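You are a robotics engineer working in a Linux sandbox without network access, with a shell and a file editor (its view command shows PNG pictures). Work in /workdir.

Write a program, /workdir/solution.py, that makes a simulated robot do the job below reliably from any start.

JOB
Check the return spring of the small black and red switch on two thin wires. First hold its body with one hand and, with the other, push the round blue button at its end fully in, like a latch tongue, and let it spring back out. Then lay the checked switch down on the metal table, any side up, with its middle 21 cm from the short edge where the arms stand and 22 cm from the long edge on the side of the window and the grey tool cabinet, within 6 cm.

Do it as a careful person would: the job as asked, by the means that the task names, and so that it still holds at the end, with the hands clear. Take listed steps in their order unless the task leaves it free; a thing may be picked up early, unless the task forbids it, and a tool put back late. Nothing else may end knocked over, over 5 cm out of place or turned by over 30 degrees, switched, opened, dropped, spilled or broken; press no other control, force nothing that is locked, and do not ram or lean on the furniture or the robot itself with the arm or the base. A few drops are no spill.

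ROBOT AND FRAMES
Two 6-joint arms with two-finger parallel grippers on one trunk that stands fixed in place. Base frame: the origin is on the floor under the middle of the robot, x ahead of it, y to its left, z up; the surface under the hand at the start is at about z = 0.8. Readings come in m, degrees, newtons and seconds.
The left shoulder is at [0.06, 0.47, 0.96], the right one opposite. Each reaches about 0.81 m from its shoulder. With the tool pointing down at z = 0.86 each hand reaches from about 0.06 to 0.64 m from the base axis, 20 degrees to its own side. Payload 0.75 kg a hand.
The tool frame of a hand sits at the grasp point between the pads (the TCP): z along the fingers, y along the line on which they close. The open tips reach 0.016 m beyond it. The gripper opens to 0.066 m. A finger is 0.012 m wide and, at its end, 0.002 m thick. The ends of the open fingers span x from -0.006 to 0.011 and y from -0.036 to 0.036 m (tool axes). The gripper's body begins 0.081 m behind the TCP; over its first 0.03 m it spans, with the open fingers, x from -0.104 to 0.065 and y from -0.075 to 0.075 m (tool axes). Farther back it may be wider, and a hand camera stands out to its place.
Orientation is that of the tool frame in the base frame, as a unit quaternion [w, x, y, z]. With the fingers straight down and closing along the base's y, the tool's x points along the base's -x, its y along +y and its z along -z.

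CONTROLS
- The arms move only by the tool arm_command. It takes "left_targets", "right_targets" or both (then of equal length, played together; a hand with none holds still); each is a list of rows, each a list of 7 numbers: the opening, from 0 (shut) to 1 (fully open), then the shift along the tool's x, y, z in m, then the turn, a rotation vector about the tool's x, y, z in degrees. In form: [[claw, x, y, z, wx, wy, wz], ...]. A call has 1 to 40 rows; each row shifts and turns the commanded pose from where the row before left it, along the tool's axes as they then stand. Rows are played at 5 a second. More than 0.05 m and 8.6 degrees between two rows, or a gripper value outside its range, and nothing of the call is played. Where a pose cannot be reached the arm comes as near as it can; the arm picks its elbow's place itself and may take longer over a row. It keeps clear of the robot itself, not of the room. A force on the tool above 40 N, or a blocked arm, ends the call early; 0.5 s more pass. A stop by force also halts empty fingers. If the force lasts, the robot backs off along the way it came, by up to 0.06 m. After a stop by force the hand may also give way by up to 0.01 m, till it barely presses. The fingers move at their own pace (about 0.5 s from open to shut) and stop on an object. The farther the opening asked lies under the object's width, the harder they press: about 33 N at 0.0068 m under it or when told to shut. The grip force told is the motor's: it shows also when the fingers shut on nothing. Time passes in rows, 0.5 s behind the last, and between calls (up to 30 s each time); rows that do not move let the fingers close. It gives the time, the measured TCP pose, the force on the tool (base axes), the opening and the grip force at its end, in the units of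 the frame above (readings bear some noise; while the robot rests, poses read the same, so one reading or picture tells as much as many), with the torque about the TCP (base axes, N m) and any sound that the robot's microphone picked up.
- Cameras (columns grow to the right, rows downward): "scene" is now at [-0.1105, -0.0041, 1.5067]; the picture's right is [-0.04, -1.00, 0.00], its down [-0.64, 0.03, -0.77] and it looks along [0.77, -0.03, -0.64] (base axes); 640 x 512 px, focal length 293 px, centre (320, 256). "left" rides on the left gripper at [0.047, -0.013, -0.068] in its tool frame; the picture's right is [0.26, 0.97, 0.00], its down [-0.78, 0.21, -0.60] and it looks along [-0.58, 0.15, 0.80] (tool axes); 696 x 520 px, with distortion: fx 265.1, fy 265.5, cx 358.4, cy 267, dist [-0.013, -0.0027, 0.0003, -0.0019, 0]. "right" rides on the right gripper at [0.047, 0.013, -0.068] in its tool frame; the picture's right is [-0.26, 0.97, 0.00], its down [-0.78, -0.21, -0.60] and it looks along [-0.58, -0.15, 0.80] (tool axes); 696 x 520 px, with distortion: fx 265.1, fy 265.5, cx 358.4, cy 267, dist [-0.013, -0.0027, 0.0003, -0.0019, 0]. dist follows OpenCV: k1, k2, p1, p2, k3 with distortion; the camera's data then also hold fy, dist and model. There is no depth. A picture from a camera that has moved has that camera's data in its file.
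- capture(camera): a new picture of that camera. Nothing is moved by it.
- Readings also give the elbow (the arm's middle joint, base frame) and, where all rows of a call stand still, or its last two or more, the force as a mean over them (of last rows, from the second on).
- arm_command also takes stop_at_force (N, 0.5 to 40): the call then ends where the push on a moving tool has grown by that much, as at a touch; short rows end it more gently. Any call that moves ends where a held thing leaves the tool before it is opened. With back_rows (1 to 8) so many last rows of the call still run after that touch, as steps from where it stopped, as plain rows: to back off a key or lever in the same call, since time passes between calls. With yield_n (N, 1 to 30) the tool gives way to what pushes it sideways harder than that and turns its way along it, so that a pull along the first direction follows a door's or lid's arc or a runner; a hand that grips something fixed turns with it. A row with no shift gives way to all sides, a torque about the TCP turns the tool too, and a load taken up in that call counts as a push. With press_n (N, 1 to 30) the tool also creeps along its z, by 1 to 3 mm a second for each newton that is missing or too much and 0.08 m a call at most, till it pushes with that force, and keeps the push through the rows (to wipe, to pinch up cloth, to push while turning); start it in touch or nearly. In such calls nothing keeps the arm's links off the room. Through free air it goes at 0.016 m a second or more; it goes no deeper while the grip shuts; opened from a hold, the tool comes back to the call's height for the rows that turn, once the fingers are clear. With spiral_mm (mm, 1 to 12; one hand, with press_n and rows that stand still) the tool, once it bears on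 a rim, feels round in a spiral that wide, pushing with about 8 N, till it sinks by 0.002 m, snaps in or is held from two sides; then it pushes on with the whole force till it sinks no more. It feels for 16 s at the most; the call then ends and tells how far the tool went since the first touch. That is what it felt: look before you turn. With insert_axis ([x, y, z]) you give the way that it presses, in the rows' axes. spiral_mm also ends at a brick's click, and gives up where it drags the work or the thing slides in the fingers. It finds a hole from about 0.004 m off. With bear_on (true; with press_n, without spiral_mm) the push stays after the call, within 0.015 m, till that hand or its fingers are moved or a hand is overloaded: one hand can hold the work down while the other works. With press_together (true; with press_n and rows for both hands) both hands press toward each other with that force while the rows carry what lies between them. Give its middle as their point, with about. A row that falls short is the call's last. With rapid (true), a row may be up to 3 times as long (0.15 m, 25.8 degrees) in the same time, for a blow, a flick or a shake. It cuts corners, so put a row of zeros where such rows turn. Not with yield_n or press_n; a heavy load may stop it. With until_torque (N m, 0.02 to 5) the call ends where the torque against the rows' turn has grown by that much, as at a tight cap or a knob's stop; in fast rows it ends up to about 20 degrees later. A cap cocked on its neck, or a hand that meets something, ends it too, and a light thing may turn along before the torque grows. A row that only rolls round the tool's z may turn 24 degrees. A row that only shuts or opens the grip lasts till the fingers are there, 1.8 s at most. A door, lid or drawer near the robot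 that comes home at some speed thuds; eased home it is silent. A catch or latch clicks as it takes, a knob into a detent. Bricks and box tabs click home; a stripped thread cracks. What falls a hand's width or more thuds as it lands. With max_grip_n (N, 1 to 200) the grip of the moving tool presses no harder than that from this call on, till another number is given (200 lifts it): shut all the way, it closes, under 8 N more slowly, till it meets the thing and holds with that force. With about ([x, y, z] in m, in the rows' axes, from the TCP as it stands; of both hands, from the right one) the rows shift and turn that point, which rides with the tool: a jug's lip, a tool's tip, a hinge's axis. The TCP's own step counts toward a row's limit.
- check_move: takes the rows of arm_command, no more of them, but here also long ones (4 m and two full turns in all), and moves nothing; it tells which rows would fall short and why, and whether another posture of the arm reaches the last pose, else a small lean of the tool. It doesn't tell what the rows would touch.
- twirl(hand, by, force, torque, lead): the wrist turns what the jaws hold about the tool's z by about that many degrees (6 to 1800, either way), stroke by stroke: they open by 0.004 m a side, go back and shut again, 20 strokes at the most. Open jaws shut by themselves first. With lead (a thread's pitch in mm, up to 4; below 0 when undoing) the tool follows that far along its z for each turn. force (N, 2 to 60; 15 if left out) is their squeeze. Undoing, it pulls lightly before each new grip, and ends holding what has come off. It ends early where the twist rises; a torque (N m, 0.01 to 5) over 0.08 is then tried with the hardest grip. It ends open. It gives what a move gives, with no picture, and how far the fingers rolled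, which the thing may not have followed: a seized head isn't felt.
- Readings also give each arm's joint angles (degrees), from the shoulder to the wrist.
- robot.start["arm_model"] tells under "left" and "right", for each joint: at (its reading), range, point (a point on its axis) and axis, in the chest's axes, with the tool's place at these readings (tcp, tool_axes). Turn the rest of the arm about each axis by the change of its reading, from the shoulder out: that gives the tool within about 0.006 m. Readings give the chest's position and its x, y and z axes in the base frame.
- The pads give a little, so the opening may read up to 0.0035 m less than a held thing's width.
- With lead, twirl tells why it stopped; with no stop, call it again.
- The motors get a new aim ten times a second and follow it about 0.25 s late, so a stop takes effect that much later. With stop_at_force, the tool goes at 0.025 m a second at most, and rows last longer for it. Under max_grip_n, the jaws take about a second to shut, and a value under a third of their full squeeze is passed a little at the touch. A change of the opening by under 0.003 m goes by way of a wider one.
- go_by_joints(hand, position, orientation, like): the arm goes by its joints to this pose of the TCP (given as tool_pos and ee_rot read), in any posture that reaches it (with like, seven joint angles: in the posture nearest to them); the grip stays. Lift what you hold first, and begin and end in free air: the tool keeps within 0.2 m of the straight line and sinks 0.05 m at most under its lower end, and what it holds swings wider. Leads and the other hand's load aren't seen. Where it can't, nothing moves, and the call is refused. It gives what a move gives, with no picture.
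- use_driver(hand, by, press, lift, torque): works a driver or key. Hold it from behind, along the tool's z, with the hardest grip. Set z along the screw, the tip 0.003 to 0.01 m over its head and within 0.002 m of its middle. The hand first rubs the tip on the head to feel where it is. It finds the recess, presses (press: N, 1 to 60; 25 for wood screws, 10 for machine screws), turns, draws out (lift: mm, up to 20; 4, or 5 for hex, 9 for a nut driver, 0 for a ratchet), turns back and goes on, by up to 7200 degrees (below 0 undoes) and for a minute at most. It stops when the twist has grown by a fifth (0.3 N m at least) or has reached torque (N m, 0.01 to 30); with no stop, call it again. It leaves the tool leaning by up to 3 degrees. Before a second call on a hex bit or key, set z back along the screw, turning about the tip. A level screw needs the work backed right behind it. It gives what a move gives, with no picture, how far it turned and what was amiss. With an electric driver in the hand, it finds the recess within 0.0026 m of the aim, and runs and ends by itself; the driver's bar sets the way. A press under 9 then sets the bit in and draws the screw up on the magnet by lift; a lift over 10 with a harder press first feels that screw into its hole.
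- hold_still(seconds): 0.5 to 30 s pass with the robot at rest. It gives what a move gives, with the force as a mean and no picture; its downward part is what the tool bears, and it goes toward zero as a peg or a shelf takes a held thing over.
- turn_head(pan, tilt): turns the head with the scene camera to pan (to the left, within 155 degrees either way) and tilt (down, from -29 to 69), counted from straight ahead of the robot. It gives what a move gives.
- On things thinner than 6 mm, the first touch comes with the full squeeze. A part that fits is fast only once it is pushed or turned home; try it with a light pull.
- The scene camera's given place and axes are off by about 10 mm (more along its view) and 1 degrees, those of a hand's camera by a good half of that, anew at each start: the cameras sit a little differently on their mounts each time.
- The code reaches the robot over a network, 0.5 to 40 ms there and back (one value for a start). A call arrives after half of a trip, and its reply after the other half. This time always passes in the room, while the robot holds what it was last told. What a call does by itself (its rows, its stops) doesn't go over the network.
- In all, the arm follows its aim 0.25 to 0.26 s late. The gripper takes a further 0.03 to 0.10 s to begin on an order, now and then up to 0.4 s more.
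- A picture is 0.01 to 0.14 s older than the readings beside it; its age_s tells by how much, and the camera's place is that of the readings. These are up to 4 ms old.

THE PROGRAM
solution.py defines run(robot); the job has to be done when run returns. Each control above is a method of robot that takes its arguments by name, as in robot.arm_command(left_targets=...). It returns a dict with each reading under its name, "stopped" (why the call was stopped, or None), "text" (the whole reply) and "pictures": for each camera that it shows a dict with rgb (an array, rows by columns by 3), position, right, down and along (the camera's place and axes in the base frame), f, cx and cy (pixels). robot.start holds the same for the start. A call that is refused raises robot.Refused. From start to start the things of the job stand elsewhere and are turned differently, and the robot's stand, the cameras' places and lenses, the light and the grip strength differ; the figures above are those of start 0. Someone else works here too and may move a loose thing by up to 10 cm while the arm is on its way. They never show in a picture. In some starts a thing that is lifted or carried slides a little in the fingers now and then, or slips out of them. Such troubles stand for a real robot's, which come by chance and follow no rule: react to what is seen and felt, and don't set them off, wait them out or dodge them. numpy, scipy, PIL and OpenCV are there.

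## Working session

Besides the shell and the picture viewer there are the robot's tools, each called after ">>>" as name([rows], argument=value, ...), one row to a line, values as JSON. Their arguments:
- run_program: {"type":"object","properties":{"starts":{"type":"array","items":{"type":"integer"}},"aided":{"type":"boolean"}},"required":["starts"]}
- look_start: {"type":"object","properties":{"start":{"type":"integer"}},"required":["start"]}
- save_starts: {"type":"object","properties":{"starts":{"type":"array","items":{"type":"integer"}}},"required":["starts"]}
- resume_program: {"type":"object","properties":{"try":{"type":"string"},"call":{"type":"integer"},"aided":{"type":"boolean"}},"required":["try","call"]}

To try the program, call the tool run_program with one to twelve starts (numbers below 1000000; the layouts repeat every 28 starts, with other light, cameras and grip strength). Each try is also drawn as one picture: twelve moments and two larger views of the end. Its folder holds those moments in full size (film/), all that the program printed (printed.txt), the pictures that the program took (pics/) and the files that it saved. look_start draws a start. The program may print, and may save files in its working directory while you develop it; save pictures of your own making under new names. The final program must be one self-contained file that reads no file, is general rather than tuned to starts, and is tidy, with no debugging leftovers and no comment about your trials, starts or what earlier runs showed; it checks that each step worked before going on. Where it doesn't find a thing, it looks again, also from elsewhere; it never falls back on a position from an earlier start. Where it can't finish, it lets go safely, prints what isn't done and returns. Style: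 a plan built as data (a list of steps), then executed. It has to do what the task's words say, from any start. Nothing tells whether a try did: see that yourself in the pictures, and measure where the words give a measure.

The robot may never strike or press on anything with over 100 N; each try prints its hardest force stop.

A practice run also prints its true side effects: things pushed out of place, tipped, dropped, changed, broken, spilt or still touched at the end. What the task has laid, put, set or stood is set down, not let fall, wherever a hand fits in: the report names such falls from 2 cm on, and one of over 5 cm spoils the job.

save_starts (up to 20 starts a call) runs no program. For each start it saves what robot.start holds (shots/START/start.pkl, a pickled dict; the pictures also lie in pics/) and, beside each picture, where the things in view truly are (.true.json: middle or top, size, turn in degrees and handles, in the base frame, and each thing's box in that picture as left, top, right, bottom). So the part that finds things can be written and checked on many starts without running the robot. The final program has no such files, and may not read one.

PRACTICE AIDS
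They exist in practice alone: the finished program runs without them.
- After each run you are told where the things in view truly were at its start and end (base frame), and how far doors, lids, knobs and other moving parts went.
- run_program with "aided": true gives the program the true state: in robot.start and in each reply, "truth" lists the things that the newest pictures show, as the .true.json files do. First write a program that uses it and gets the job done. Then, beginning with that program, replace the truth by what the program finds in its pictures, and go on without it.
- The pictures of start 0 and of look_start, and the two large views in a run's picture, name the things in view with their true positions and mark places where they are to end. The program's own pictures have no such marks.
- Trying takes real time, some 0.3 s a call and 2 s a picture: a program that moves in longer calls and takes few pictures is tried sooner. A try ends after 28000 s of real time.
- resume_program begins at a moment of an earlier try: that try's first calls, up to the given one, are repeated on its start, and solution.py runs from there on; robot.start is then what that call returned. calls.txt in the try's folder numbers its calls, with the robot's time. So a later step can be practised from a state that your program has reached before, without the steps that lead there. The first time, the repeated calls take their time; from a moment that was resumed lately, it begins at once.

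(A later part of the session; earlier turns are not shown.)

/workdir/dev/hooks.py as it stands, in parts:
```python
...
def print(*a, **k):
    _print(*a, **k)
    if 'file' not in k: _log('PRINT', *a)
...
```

>>> run_program(starts=[1020,1021,1022,1023,1024,1025,1026,1029,1032,1033,1034,1035])

```text
start 1020: the program ran to its end; ended at 179 s after 136 calls; force stops 3, the hardest at 40 N; side effects: none; picture: runs/023_start1020/film.png
truly, at the start (base frame, m): panel push button middle [0.497, 0.074, 0.817], turned 84.0 degrees; blue button middle [0.502, 0.11, 0.816], slid to -0.0 (shut 0.0, open 0.004); aluminium plate top [0.4, 0.1, 0.8], turned 90.0 degrees; slim felt pen middle [0.336, 0.268, 0.806], turned 37.0 degrees; paper slip middle [0.373, 0.072, 0.8], its own corners [[0.407, 0.03, 0.8], [0.4, 0.119, 0.8], [0.34, 0.115, 0.8], [0.347, 0.025, 0.8]], 100% lying open; felt pen cap middle [0.371, 0.223, 0.806], turned 37.0 degrees; screwdriver middle [0.327, -0.247, 0.808], turned -54.0 degrees; button wire middle [0.503, 0.079, 0.815]; ruler middle [0.5, -0.18, 0.801], turned 180.0 degrees; button wire middle [0.559, 0.05, 0.804]; pendant cable middle [0.521, 0.028, 0.729]
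truly, at the end (base frame, m): panel push button middle [0.503, 0.158, 0.818], turned -44.0 degrees; aluminium plate top [0.4, 0.1, 0.8], turned 90.0 degrees; slim felt pen middle [0.336, 0.268, 0.806], turned 37.0 degrees; screwdriver middle [0.327, -0.247, 0.808], turned -54.0 degrees; felt pen cap middle [0.371, 0.223, 0.806], turned 37.0 degrees; ruler middle [0.5, -0.18, 0.801], turned 180.0 degrees
truly, parts that move: blue button slides from 0 (shut) to 4 (open) mm: -0 at the start, -0 to 4 on the way, -0 at the end
Could not push the blue button in and let it spring back: the switch slipped out of the fingers.
Could not see it lie there with the hands clear: the switch lies 5 cm from its place.
Could not lay the switch at its place: the switch slipped out of the fingers.
Done: the button went fully in and sprang back, and the switch lies at its place.

start 1021: the program ran to its end; ended at 97 s after 73 calls; force stops 0; side effects: none; picture: runs/023_start1021/film.png
truly, at the start (base frame, m): panel push button middle [0.582, -0.096, 0.817], turned -79.0 degrees; aluminium plate top [0.4, 0.05, 0.8], turned 90.0 degrees; paper slip middle [0.373, 0.022, 0.8], its own corners [[0.407, -0.02, 0.8], [0.4, 0.069, 0.8], [0.34, 0.065, 0.8], [0.347, -0.025, 0.8]], 100% lying open; felt pen cap middle [0.371, 0.173, 0.806], turned 37.0 degrees; slim felt pen middle [0.336, 0.218, 0.806], turned 37.0 degrees; screwdriver middle [0.327, -0.297, 0.808], turned -54.0 degrees; button wire middle [0.583, 0.016, 0.808]; button wire middle [0.591, 0.002, 0.806]; ruler middle [0.5, -0.23, 0.801], turned 180.0 degrees; pendant cable middle [0.521, -0.022, 0.729]
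truly, at the end (base frame, m): panel push button middle [0.491, 0.117, 0.817], turned -158.0 degrees; aluminium plate top [0.4, 0.05, 0.8], turned 90.0 degrees; screwdriver middle [0.327, -0.297, 0.808], turned -54.0 degrees; slim felt pen middle [0.336, 0.218, 0.806], turned 37.0 degrees; ruler middle [0.5, -0.23, 0.801], turned 180.0 degrees; felt pen cap middle [0.371, 0.173, 0.806], turned 37.0 degrees
truly, parts that move: blue button slides from 0 (shut) to 4 (open) mm: -0 at the start, -0 to 4 on the way, -0 at the end
Done: the button went fully in and sprang back, and the switch lies at its place.

start 1022: the program ran to its end; ended at 93 s after 67 calls; force stops 0; side effects: none; picture: runs/023_start1022/film.png
truly, at the start (base frame, m): panel push button middle [0.581, 0.229, 0.817], turned -31.0 degrees; aluminium plate top [0.4, 0.1, 0.8], turned 90.0 degrees; screwdriver middle [0.327, -0.247, 0.808], turned -54.0 degrees; felt pen cap middle [0.371, 0.223, 0.806], turned 37.0 degrees; slim felt pen middle [0.336, 0.268, 0.806], turned 37.0 degrees; ruler middle [0.5, -0.18, 0.801], turned 180.0 degrees; paper slip middle [0.373, 0.072, 0.8], its own corners [[0.407, 0.03, 0.8], [0.4, 0.119, 0.8], [0.34, 0.115, 0.8], [0.347, 0.025, 0.8]], 100% lying open; button wire middle [0.553, 0.168, 0.809]; button wire middle [0.569, 0.175, 0.811]; pendant cable middle [0.521, 0.028, 0.729]
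truly, at the end (base frame, m): panel push button middle [0.489, 0.176, 0.818], turned 80.0 degrees; aluminium plate top [0.4, 0.1, 0.8], turned 90.0 degrees; slim felt pen middle [0.336, 0.268, 0.806], turned 37.0 degrees; screwdriver middle [0.327, -0.247, 0.808], turned -54.0 degrees; felt pen cap middle [0.371, 0.223, 0.806], turned 37.0 degrees; ruler middle [0.5, -0.18, 0.801], turned 180.0 degrees
truly, parts that move: emergency stop button slides from 0 (shut) to 5 (open) mm: 0 at the start, 0 to 0 on the way, 0 at the end; pendant minus key slides from 0 (shut) to 2 (open) mm: -0 at the start, -0 to -0 on the way, -0 at the end; blue button slides from 0 (shut) to 4 (open) mm: -0 at the start, -0 to 4 on the way, -0 at the end
Done: the button went fully in and sprang back, and the switch lies at its place.

start 1023: the program ran to its end; ended at 120 s after 87 calls; force stops 0; side effects: none; picture: runs/023_start1023/film.png
truly, at the start (base frame, m): panel push button middle [0.665, 0.075, 0.817], turned 27.0 degrees; aluminium plate top [0.4, 0.0, 0.8], turned 90.0 degrees; ruler middle [0.5, -0.28, 0.801], turned 180.0 degrees; screwdriver middle [0.327, -0.347, 0.808], turned -54.0 degrees; paper slip middle [0.373, -0.028, 0.8], its own corners [[0.407, -0.07, 0.8], [0.4, 0.019, 0.8], [0.34, 0.015, 0.8], [0.347, -0.075, 0.8]], 100% lying open; pendant cable middle [0.52, -0.071, 0.729]; felt pen cap middle [0.371, 0.123, 0.806], turned 37.0 degrees; folded cardboard strip middle [0.759, -0.291, 0.852], turned 93.0 degrees; slim felt pen middle [0.336, 0.168, 0.806], turned 37.0 degrees
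truly, at the end (base frame, m): panel push button middle [0.495, 0.078, 0.817], turned 56.0 degrees; aluminium plate top [0.4, 0.0, 0.8], turned 90.0 degrees; screwdriver middle [0.327, -0.347, 0.808], turned -54.0 degrees; ruler middle [0.5, -0.28, 0.801], turned 180.0 degrees; slim felt pen middle [0.336, 0.168, 0.806], turned 37.0 degrees
truly, parts that move: emergency stop button slides from 0 (shut) to 5 (open) mm: 0 at the start, 0 to 0 on the way, 0 at the end; pendant minus key slides from 0 (shut) to 2 (open) mm: -0 at the start, -0 to -0 on the way, -0 at the end; pendant run key slides from 0 (shut) to 2 (open) mm: -0 at the start, -0 to -0 on the way, -0 at the end; blue button slides from 0 (shut) to 4 (open) mm: -0 at the start, -0 to 4 on the way, -0 at the end
Done: the button went fully in and sprang back, and the switch lies at its place.

start 1024: the program ran to its end; ended at 137 s after 107 calls; force stops 1, the hardest at 40 N; side effects: none; picture: runs/023_start1024/film.png
truly, at the start (base frame, m): panel push button middle [0.612, -0.154, 0.818], turned -104.0 degrees; aluminium plate top [0.4, 0.0, 0.8], turned 90.0 degrees; felt pen cap middle [0.371, 0.123, 0.806], turned 37.0 degrees; slim felt pen middle [0.336, 0.168, 0.806], turned 37.0 degrees; paper slip middle [0.373, -0.028, 0.8], its own corners [[0.407, -0.07, 0.8], [0.4, 0.019, 0.8], [0.34, 0.015, 0.8], [0.347, -0.075, 0.8]], 100% lying open; screwdriver middle [0.327, -0.347, 0.808], turned -54.0 degrees; button wire middle [0.579, -0.056, 0.814]; button wire middle [0.584, -0.075, 0.811]; pendant cable middle [0.519, -0.071, 0.729]; ruler middle [0.5, -0.28, 0.801], turned 180.0 degrees
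truly, at the end (base frame, m): panel push button middle [0.491, 0.072, 0.818], turned 160.0 degrees; blue button middle [0.458, 0.084, 0.814], slid to -0.0 (shut 0.0, open 0.004); aluminium plate top [0.4, 0.0, 0.8], turned 90.0 degrees; screwdriver middle [0.327, -0.347, 0.808], turned -54.0 degrees; ruler middle [0.5, -0.28, 0.801], turned 180.0 degrees; slim felt pen middle [0.336, 0.168, 0.806], turned 37.0 degrees
truly, parts that move: blue button slides from 0 (shut) to 4 (open) mm: -0 at the start, -0 to 4 on the way, -0 at the end
Could not lay the switch at its place: the left arm cannot bring the switch there.
Done: the button went fully in and sprang back, and the switch lies at its place.

start 1025: the program ran to its end; ended at 123 s after 99 calls; force stops 0; side effects: none; picture: runs/023_start1025/film.png
truly, at the start (base frame, m): panel push button middle [0.636, -0.013, 0.817], turned -67.0 degrees; aluminium plate top [0.4, 0.15, 0.8], turned 90.0 degrees; paper slip middle [0.373, 0.122, 0.8], its own corners [[0.407, 0.08, 0.8], [0.4, 0.169, 0.8], [0.34, 0.165, 0.8], [0.347, 0.075, 0.8]], 100% lying open; felt pen cap middle [0.371, 0.273, 0.806], turned 37.0 degrees; slim felt pen middle [0.336, 0.318, 0.806], turned 37.0 degrees; button wire middle [0.588, 0.096, 0.813]; button wire middle [0.597, 0.088, 0.817]; pendant cable middle [0.519, 0.079, 0.729]
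truly, at the end (base frame, m): panel push button middle [0.487, 0.254, 0.817], turned 153.0 degrees; blue button middle [0.454, 0.269, 0.817], slid to -0.0 (shut 0.0, open 0.004); aluminium plate top [0.4, 0.15, 0.8], turned 90.0 degrees; slim felt pen middle [0.336, 0.318, 0.806], turned 37.0 degrees; felt pen cap middle [0.371, 0.273, 0.806], turned 37.0 degrees; screwdriver middle [0.327, -0.197, 0.808], turned -54.0 degrees
truly, parts that move: blue button slides from 0 (shut) to 4 (open) mm: -0 at the start, -0 to 4 on the way, -0 at the end
Could not hold the switch's body: the wires hold the switch back.
Done: the button went fully in and sprang back, and the switch lies at its place.

start 1026: the program ran to its end; ended at 116 s after 87 calls; force stops 0; side effects: none; picture: runs/023_start1026/film.png
truly, at the start (base frame, m): panel push button middle [0.554, 0.049, 0.817], turned 141.0 degrees; aluminium plate top [0.4, 0.1, 0.8], turned 90.0 degrees; slim felt pen middle [0.336, 0.268, 0.806], turned 37.0 degrees; screwdriver middle [0.327, -0.247, 0.808], turned -54.0 degrees; felt pen cap middle [0.371, 0.223, 0.806], turned 37.0 degrees; paper slip middle [0.373, 0.073, 0.8], its own corners [[0.407, 0.03, 0.8], [0.4, 0.12, 0.8], [0.34, 0.115, 0.8], [0.347, 0.026, 0.8]], 100% lying open; ruler middle [0.5, -0.18, 0.801], turned -180.0 degrees; button wire middle [0.592, 0.065, 0.812]; pendant cable middle [0.521, 0.029, 0.729]; button wire middle [0.61, 0.064, 0.81]
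truly, at the end (base frame, m): panel push button middle [0.484, 0.183, 0.817], turned 14.0 degrees; blue button middle [0.519, 0.19, 0.816], slid to -0.0 (shut 0.0, open 0.004); aluminium plate top [0.4, 0.1, 0.8], turned 90.0 degrees; slim felt pen middle [0.336, 0.268, 0.806], turned 37.0 degrees; screwdriver middle [0.327, -0.247, 0.808], turned -54.0 degrees; felt pen cap middle [0.371, 0.223, 0.806], turned 37.0 degrees
truly, parts that move: blue button slides from 0 (shut) to 4 (open) mm: -0 at the start, -0 to 4 on the way, -0 at the end
Done: the button went fully in and sprang back, and the switch lies at its place.

start 1029: the program ran to its end; ended at 135 s after 106 calls; force stops 4, the hardest at 40 N; side effects: none; picture: runs/023_start1029/film.png
truly, at the start (base frame, m): panel push button middle [0.516, 0.037, 0.817], turned 73.0 degrees; aluminium plate top [0.4, 0.1, 0.8], turned 90.0 degrees; screwdriver middle [0.327, -0.247, 0.808], turned -54.0 degrees; felt pen cap middle [0.371, 0.223, 0.806], turned 37.0 degrees; slim felt pen middle [0.336, 0.268, 0.806], turned 37.0 degrees; paper slip middle [0.373, 0.072, 0.8], its own corners [[0.407, 0.03, 0.8], [0.4, 0.119, 0.8], [0.34, 0.115, 0.8], [0.347, 0.025, 0.8]], 100% lying open; ruler middle [0.5, -0.18, 0.801], turned 180.0 degrees; button wire middle [0.509, 0.052, 0.813]; button wire middle [0.556, 0.048, 0.813]; pendant cable middle [0.521, 0.028, 0.729]
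truly, at the end (base frame, m): panel push button middle [0.503, 0.164, 0.819], turned -49.0 degrees; aluminium plate top [0.4, 0.1, 0.8], turned 90.0 degrees; slim felt pen middle [0.336, 0.268, 0.806], turned 37.0 degrees; screwdriver middle [0.327, -0.247, 0.808], turned -54.0 degrees; felt pen cap middle [0.371, 0.223, 0.806], turned 37.0 degrees
truly, parts that move: blue button slides from 0 (shut) to 4 (open) mm: -0 at the start, -0 to 4 on the way, -0 at the end
Could not see it lie there with the hands clear: the switch lies 5 cm from its place.
Done: the button went fully in and sprang back, and the switch lies at its place.

start 1032: the program ran to its end; ended at 102 s after 79 calls; force stops 0; side effects: none; picture: runs/023_start1032/film.png
truly, at the start (base frame, m): panel push button middle [0.502, -0.018, 0.817], turned 158.0 degrees; aluminium plate top [0.4, 0.05, 0.8], turned 90.0 degrees; felt pen cap middle [0.371, 0.173, 0.806], turned 37.0 degrees; slim felt pen middle [0.336, 0.218, 0.806], turned 37.0 degrees; paper slip middle [0.373, 0.022, 0.8], its own corners [[0.407, -0.02, 0.8], [0.4, 0.069, 0.8], [0.34, 0.065, 0.8], [0.347, -0.025, 0.8]], 100% lying open; screwdriver middle [0.327, -0.297, 0.808], turned -54.0 degrees; button wire middle [0.57, 0.008, 0.813]; ruler middle [0.5, -0.23, 0.801], turned 180.0 degrees; button wire middle [0.586, 0.008, 0.807]; pendant cable middle [0.521, -0.022, 0.729]
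truly, at the end (base frame, m): panel push button middle [0.488, 0.136, 0.817], turned 148.0 degrees; blue button middle [0.459, 0.156, 0.816], slid to -0.0 (shut 0.0, open 0.004); aluminium plate top [0.4, 0.05, 0.8], turned 90.0 degrees; screwdriver middle [0.327, -0.297, 0.808], turned -54.0 degrees; slim felt pen middle [0.336, 0.218, 0.806], turned 37.0 degrees; ruler middle [0.5, -0.23, 0.801], turned 180.0 degrees; felt pen cap middle [0.371, 0.173, 0.806], turned 37.0 degrees
truly, parts that move: blue button slides from 0 (shut) to 4 (open) mm: -0 at the start, -0 to 4 on the way, -0 at the end
Done: the button went fully in and sprang back, and the switch lies at its place.

start 1033: the program ran to its end; ended at 104 s after 77 calls; force stops 0; side effects: none; picture: runs/023_start1033/film.png
truly, at the start (base frame, m): panel push button middle [0.599, 0.025, 0.817], turned -140.0 degrees; aluminium plate top [0.4, 0.15, 0.8], turned 90.0 degrees; felt pen cap middle [0.371, 0.273, 0.806], turned 37.0 degrees; paper slip middle [0.373, 0.122, 0.8], its own corners [[0.407, 0.08, 0.8], [0.4, 0.169, 0.8], [0.34, 0.165, 0.8], [0.347, 0.075, 0.8]], 100% lying open; slim felt pen middle [0.336, 0.318, 0.806], turned 37.0 degrees; button wire middle [0.61, 0.112, 0.811]; button wire middle [0.622, 0.116, 0.806]; pendant cable middle [0.521, 0.078, 0.729]
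truly, at the end (base frame, m): panel push button middle [0.487, 0.223, 0.817], turned 155.0 degrees; blue button middle [0.455, 0.24, 0.816], slid to -0.0 (shut 0.0, open 0.004); aluminium plate top [0.4, 0.15, 0.8], turned 90.0 degrees; slim felt pen middle [0.336, 0.318, 0.806], turned 37.0 degrees; felt pen cap middle [0.371, 0.273, 0.806], turned 37.0 degrees; screwdriver middle [0.327, -0.197, 0.808], turned -54.0 degrees
truly, parts that move: blue button slides from 0 (shut) to 4 (open) mm: -0 at the start, -0 to 4 on the way, -0 at the end
Done: the button went fully in and sprang back, and the switch lies at its place.

start 1034: the program ran to its end; ended at 114 s after 92 calls; force stops 2, the hardest at 40 N; side effects: none; picture: runs/023_start1034/film.png
truly, at the start (base frame, m): panel push button middle [0.512, -0.005, 0.817], turned 52.0 degrees; aluminium plate top [0.4, 0.05, 0.8], turned 90.0 degrees; screwdriver middle [0.327, -0.297, 0.808], turned -54.0 degrees; paper slip middle [0.373, 0.022, 0.8], its own corners [[0.407, -0.02, 0.8], [0.4, 0.069, 0.8], [0.34, 0.065, 0.8], [0.347, -0.025, 0.8]], 100% lying open; ruler middle [0.5, -0.23, 0.801], turned 180.0 degrees; button wire middle [0.501, 0.015, 0.811]; slim felt pen middle [0.336, 0.218, 0.806], turned 37.0 degrees; felt pen cap middle [0.371, 0.173, 0.806], turned 37.0 degrees; button wire middle [0.546, 0.019, 0.806]; pendant cable middle [0.521, -0.022, 0.729]
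truly, at the end (base frame, m): panel push button middle [0.489, 0.129, 0.818], turned -41.0 degrees; aluminium plate top [0.4, 0.05, 0.8], turned 90.0 degrees; screwdriver middle [0.327, -0.297, 0.808], turned -54.0 degrees; slim felt pen middle [0.336, 0.218, 0.806], turned 37.0 degrees; felt pen cap middle [0.371, 0.173, 0.806], turned 37.0 degrees; ruler middle [0.5, -0.23, 0.801], turned 180.0 degrees
truly, parts that move: blue button slides from 0 (shut) to 4 (open) mm: -0 at the start, -0 to 4 on the way, -0 at the end
Done: the button went fully in and sprang back, and the switch lies at its place.

start 1035: the program ran to its end; ended at 83 s after 62 calls; force stops 0; side effects: none; picture: runs/023_start1035/film.png
truly, at the start (base frame, m): panel push button middle [0.582, 0.276, 0.818], turned 42.0 degrees; aluminium plate top [0.4, 0.15, 0.8], turned 90.0 degrees; screwdriver middle [0.327, -0.197, 0.808], turned -54.0 degrees; ruler middle [0.5, -0.13, 0.801], turned 180.0 degrees; paper slip middle [0.373, 0.122, 0.8], its own corners [[0.407, 0.08, 0.8], [0.4, 0.169, 0.8], [0.34, 0.165, 0.8], [0.347, 0.075, 0.8]], 100% lying open; felt pen cap middle [0.371, 0.273, 0.806], turned 37.0 degrees; slim felt pen middle [0.336, 0.318, 0.806], turned 37.0 degrees; pendant cable middle [0.521, 0.078, 0.729]; button wire middle [0.527, 0.202, 0.808]; button wire middle [0.592, 0.204, 0.805]; folded cardboard strip middle [0.759, -0.141, 0.852], turned 93.0 degrees
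truly, at the end (base frame, m): panel push button middle [0.481, 0.235, 0.818], turned 154.0 degrees; blue button middle [0.45, 0.252, 0.816], slid to -0.0 (shut 0.0, open 0.004); aluminium plate top [0.4, 0.15, 0.8], turned 90.0 degrees; slim felt pen middle [0.336, 0.318, 0.806], turned 37.0 degrees; felt pen cap middle [0.371, 0.273, 0.806], turned 37.0 degrees; screwdriver middle [0.327, -0.197, 0.808], turned -54.0 degrees
truly, parts that move: emergency stop button slides from 0 (shut) to 5 (open) mm: 0 at the start, 0 to 0 on the way, 0 at the end; pendant minus key slides from 0 (shut) to 2 (open) mm: -0 at the start, -0 to -0 on the way, -0 at the end; pendant run key slides from 0 (shut) to 2 (open) mm: -0 at the start, -0 to -0 on the way, -0 at the end; blue button slides from 0 (shut) to 4 (open) mm: -0 at the start, -0 to 4 on the way, -0 at the end
Done: the button went fully in and sprang back, and the switch lies at its place.
```

```bash
cd /workdir && python3 -c "
import numpy as np
E={1008:(.482,.186,.1),1009:(.489,-.036,-.1),1010:(.486,.137,.05),1011:(.5,.231,.15),1012:(.486,.185,.1),1013:(.488,.078,0),1014:(.489,-.014,-.1),1015:(.492,-.024,-.1),1016:(.487,-.041,-.1),1017:(.473,.18,.1),1018:(.487,.127,.05),1019:(.48,.188,.1),1020:(.503,.158,.1),1021:(.491,.117,.05),1022:(.489,.176,.1),1023:(.495,.078,0),1024:(.491,.072,0),1025:(.487,.254,.15),1026:(.484,.183,.1),1029:(.503,.164,.1),1032:(.488,.136,.05),1033:(.487,.223,.15),1034:(.489,.129,.05),1035:(.481,.235,.15)}
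print({s:round(100*float(np.hypot(x-.48,y-y0-.08)),1) for s,(x,y,y0) in E.items()})
"; cmp solution.py final_021.py && echo "solution.py is the file that was tried"; grep -H "^Could not\|^Not done" runs/02[1-3]_*/printed.txt | sed 's|runs/||; s|/printed.txt||'; grep -l "^Done" runs/02[1-3]_*/printed.txt | wc -l; grep -n "open(\|truth\|pickle\|print(\|imwrite\|DBG\|sleep" solution.py; python3 -m pyflakes solution.py 2>&1 | head; grep -n "#" solution.py
```

```text
{1008: 0.6, 1009: 1.8, 1010: 0.9, 1011: 2.0, 1012: 0.8, 1013: 0.8, 1014: 1.1, 1015: 1.3, 1016: 2.2, 1017: 0.7, 1018: 0.8, 1019: 0.8, 1020: 3.2, 1021: 1.7, 1022: 1.0, 1023: 1.5, 1024: 1.4, 1025: 2.5, 1026: 0.5, 1029: 2.8, 1032: 1.0, 1033: 1.0, 1034: 0.9, 1035: 0.5}
solution.py is the file that was tried
021_start21:Could not see it lie there with the hands clear: the switch lies 5 cm from its place.
021_start27:Could not push the blue button in and let it spring back: the switch slipped out of the fingers.
021_start27:Could not push the blue button in and let it spring back: the switch slipped out of the fingers.
022_start1011:Could not hold the switch's body: the fingers could not be set round the switch.
022_start1012:Could not push the blue button in and let it spring back: the switch slipped out of the fingers.
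022_start1014:Could not see it lie there with the hands clear: the switch lies 5 cm from its place.
023_start1020:Could not push the blue button in and let it spring back: the switch slipped out of the fingers.
023_start1020:Could not see it lie there with the hands clear: the switch lies 5 cm from its place.
023_start1020:Could not lay the switch at its place: the switch slipped out of the fingers.
023_start1024:Could not lay the switch at its place: the left arm cannot bring the switch there.
023_start1025:Could not hold the switch's body: the wires hold the switch back.
023_start1029:Could not see it lie there with the hands clear: the switch lies 5 cm from its place.
34
1429:            print(f"Could not {step.what}: {trouble}.")
1432:            print("Done: the button went fully in and sprang back, and the switch lies at its place.")
1434:    print("Not done: " + "; ".join(step.what for step in PLAN if not step.done(job)) + ".")
python3.13: No module named pyflakes
16:# The job: distances from the table's near short edge and from its left (window side) long edge.
20:# The table: its height, where the wires come out of it, and about how far they reach.
25:# The switch, in its own frame: x runs along the button's axis, from the body toward the button.
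34:# The hand, in its tool frame.
47:# ---------------------------------------------------------------- geometry
112:# ---------------------------------------------------------------- pictures
190:# ---------------------------------------------------------------- seeing the table
229:# ---------------------------------------------------------------- seeing the fingers
306:# ---------------------------------------------------------------- seeing the switch
522:# ---------------------------------------------------------------- seeing the blue button
537:    # Glare fades the blue gently, while at the rim it ends sharply.
589:# ---------------------------------------------------------------- the arms
806:# ---------------------------------------------------------------- choosing grasps and poses
808:# A grasp: its cost, the arm, and the tool's pose in the switch's frame before (grip) and after (hold) it shuts.
810:# What to do with a grasp: where to hold the switch for the check (or None), where to lay it,
811:# and whether that is its final place.
1071:# ---------------------------------------------------------------- the job
1095:    # Moving an empty hand
1120:    # Looking
1198:    # Taking, carrying and setting down
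1300:    # Checking the spring
1363:    # Finishing
1405:# ---------------------------------------------------------------- the plan
```

View /workdir/runs/023_start1020/film.png

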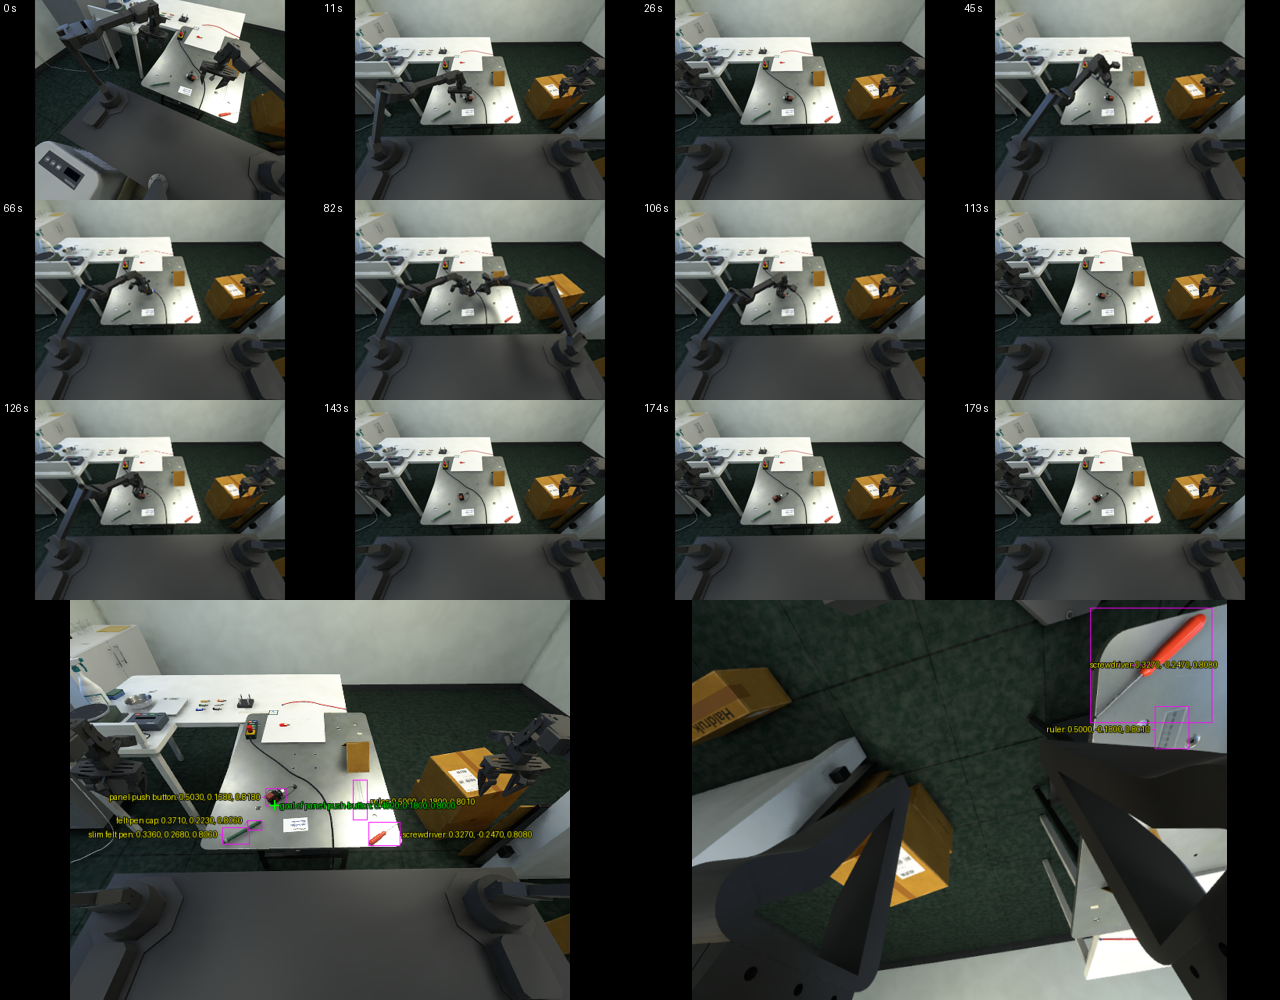

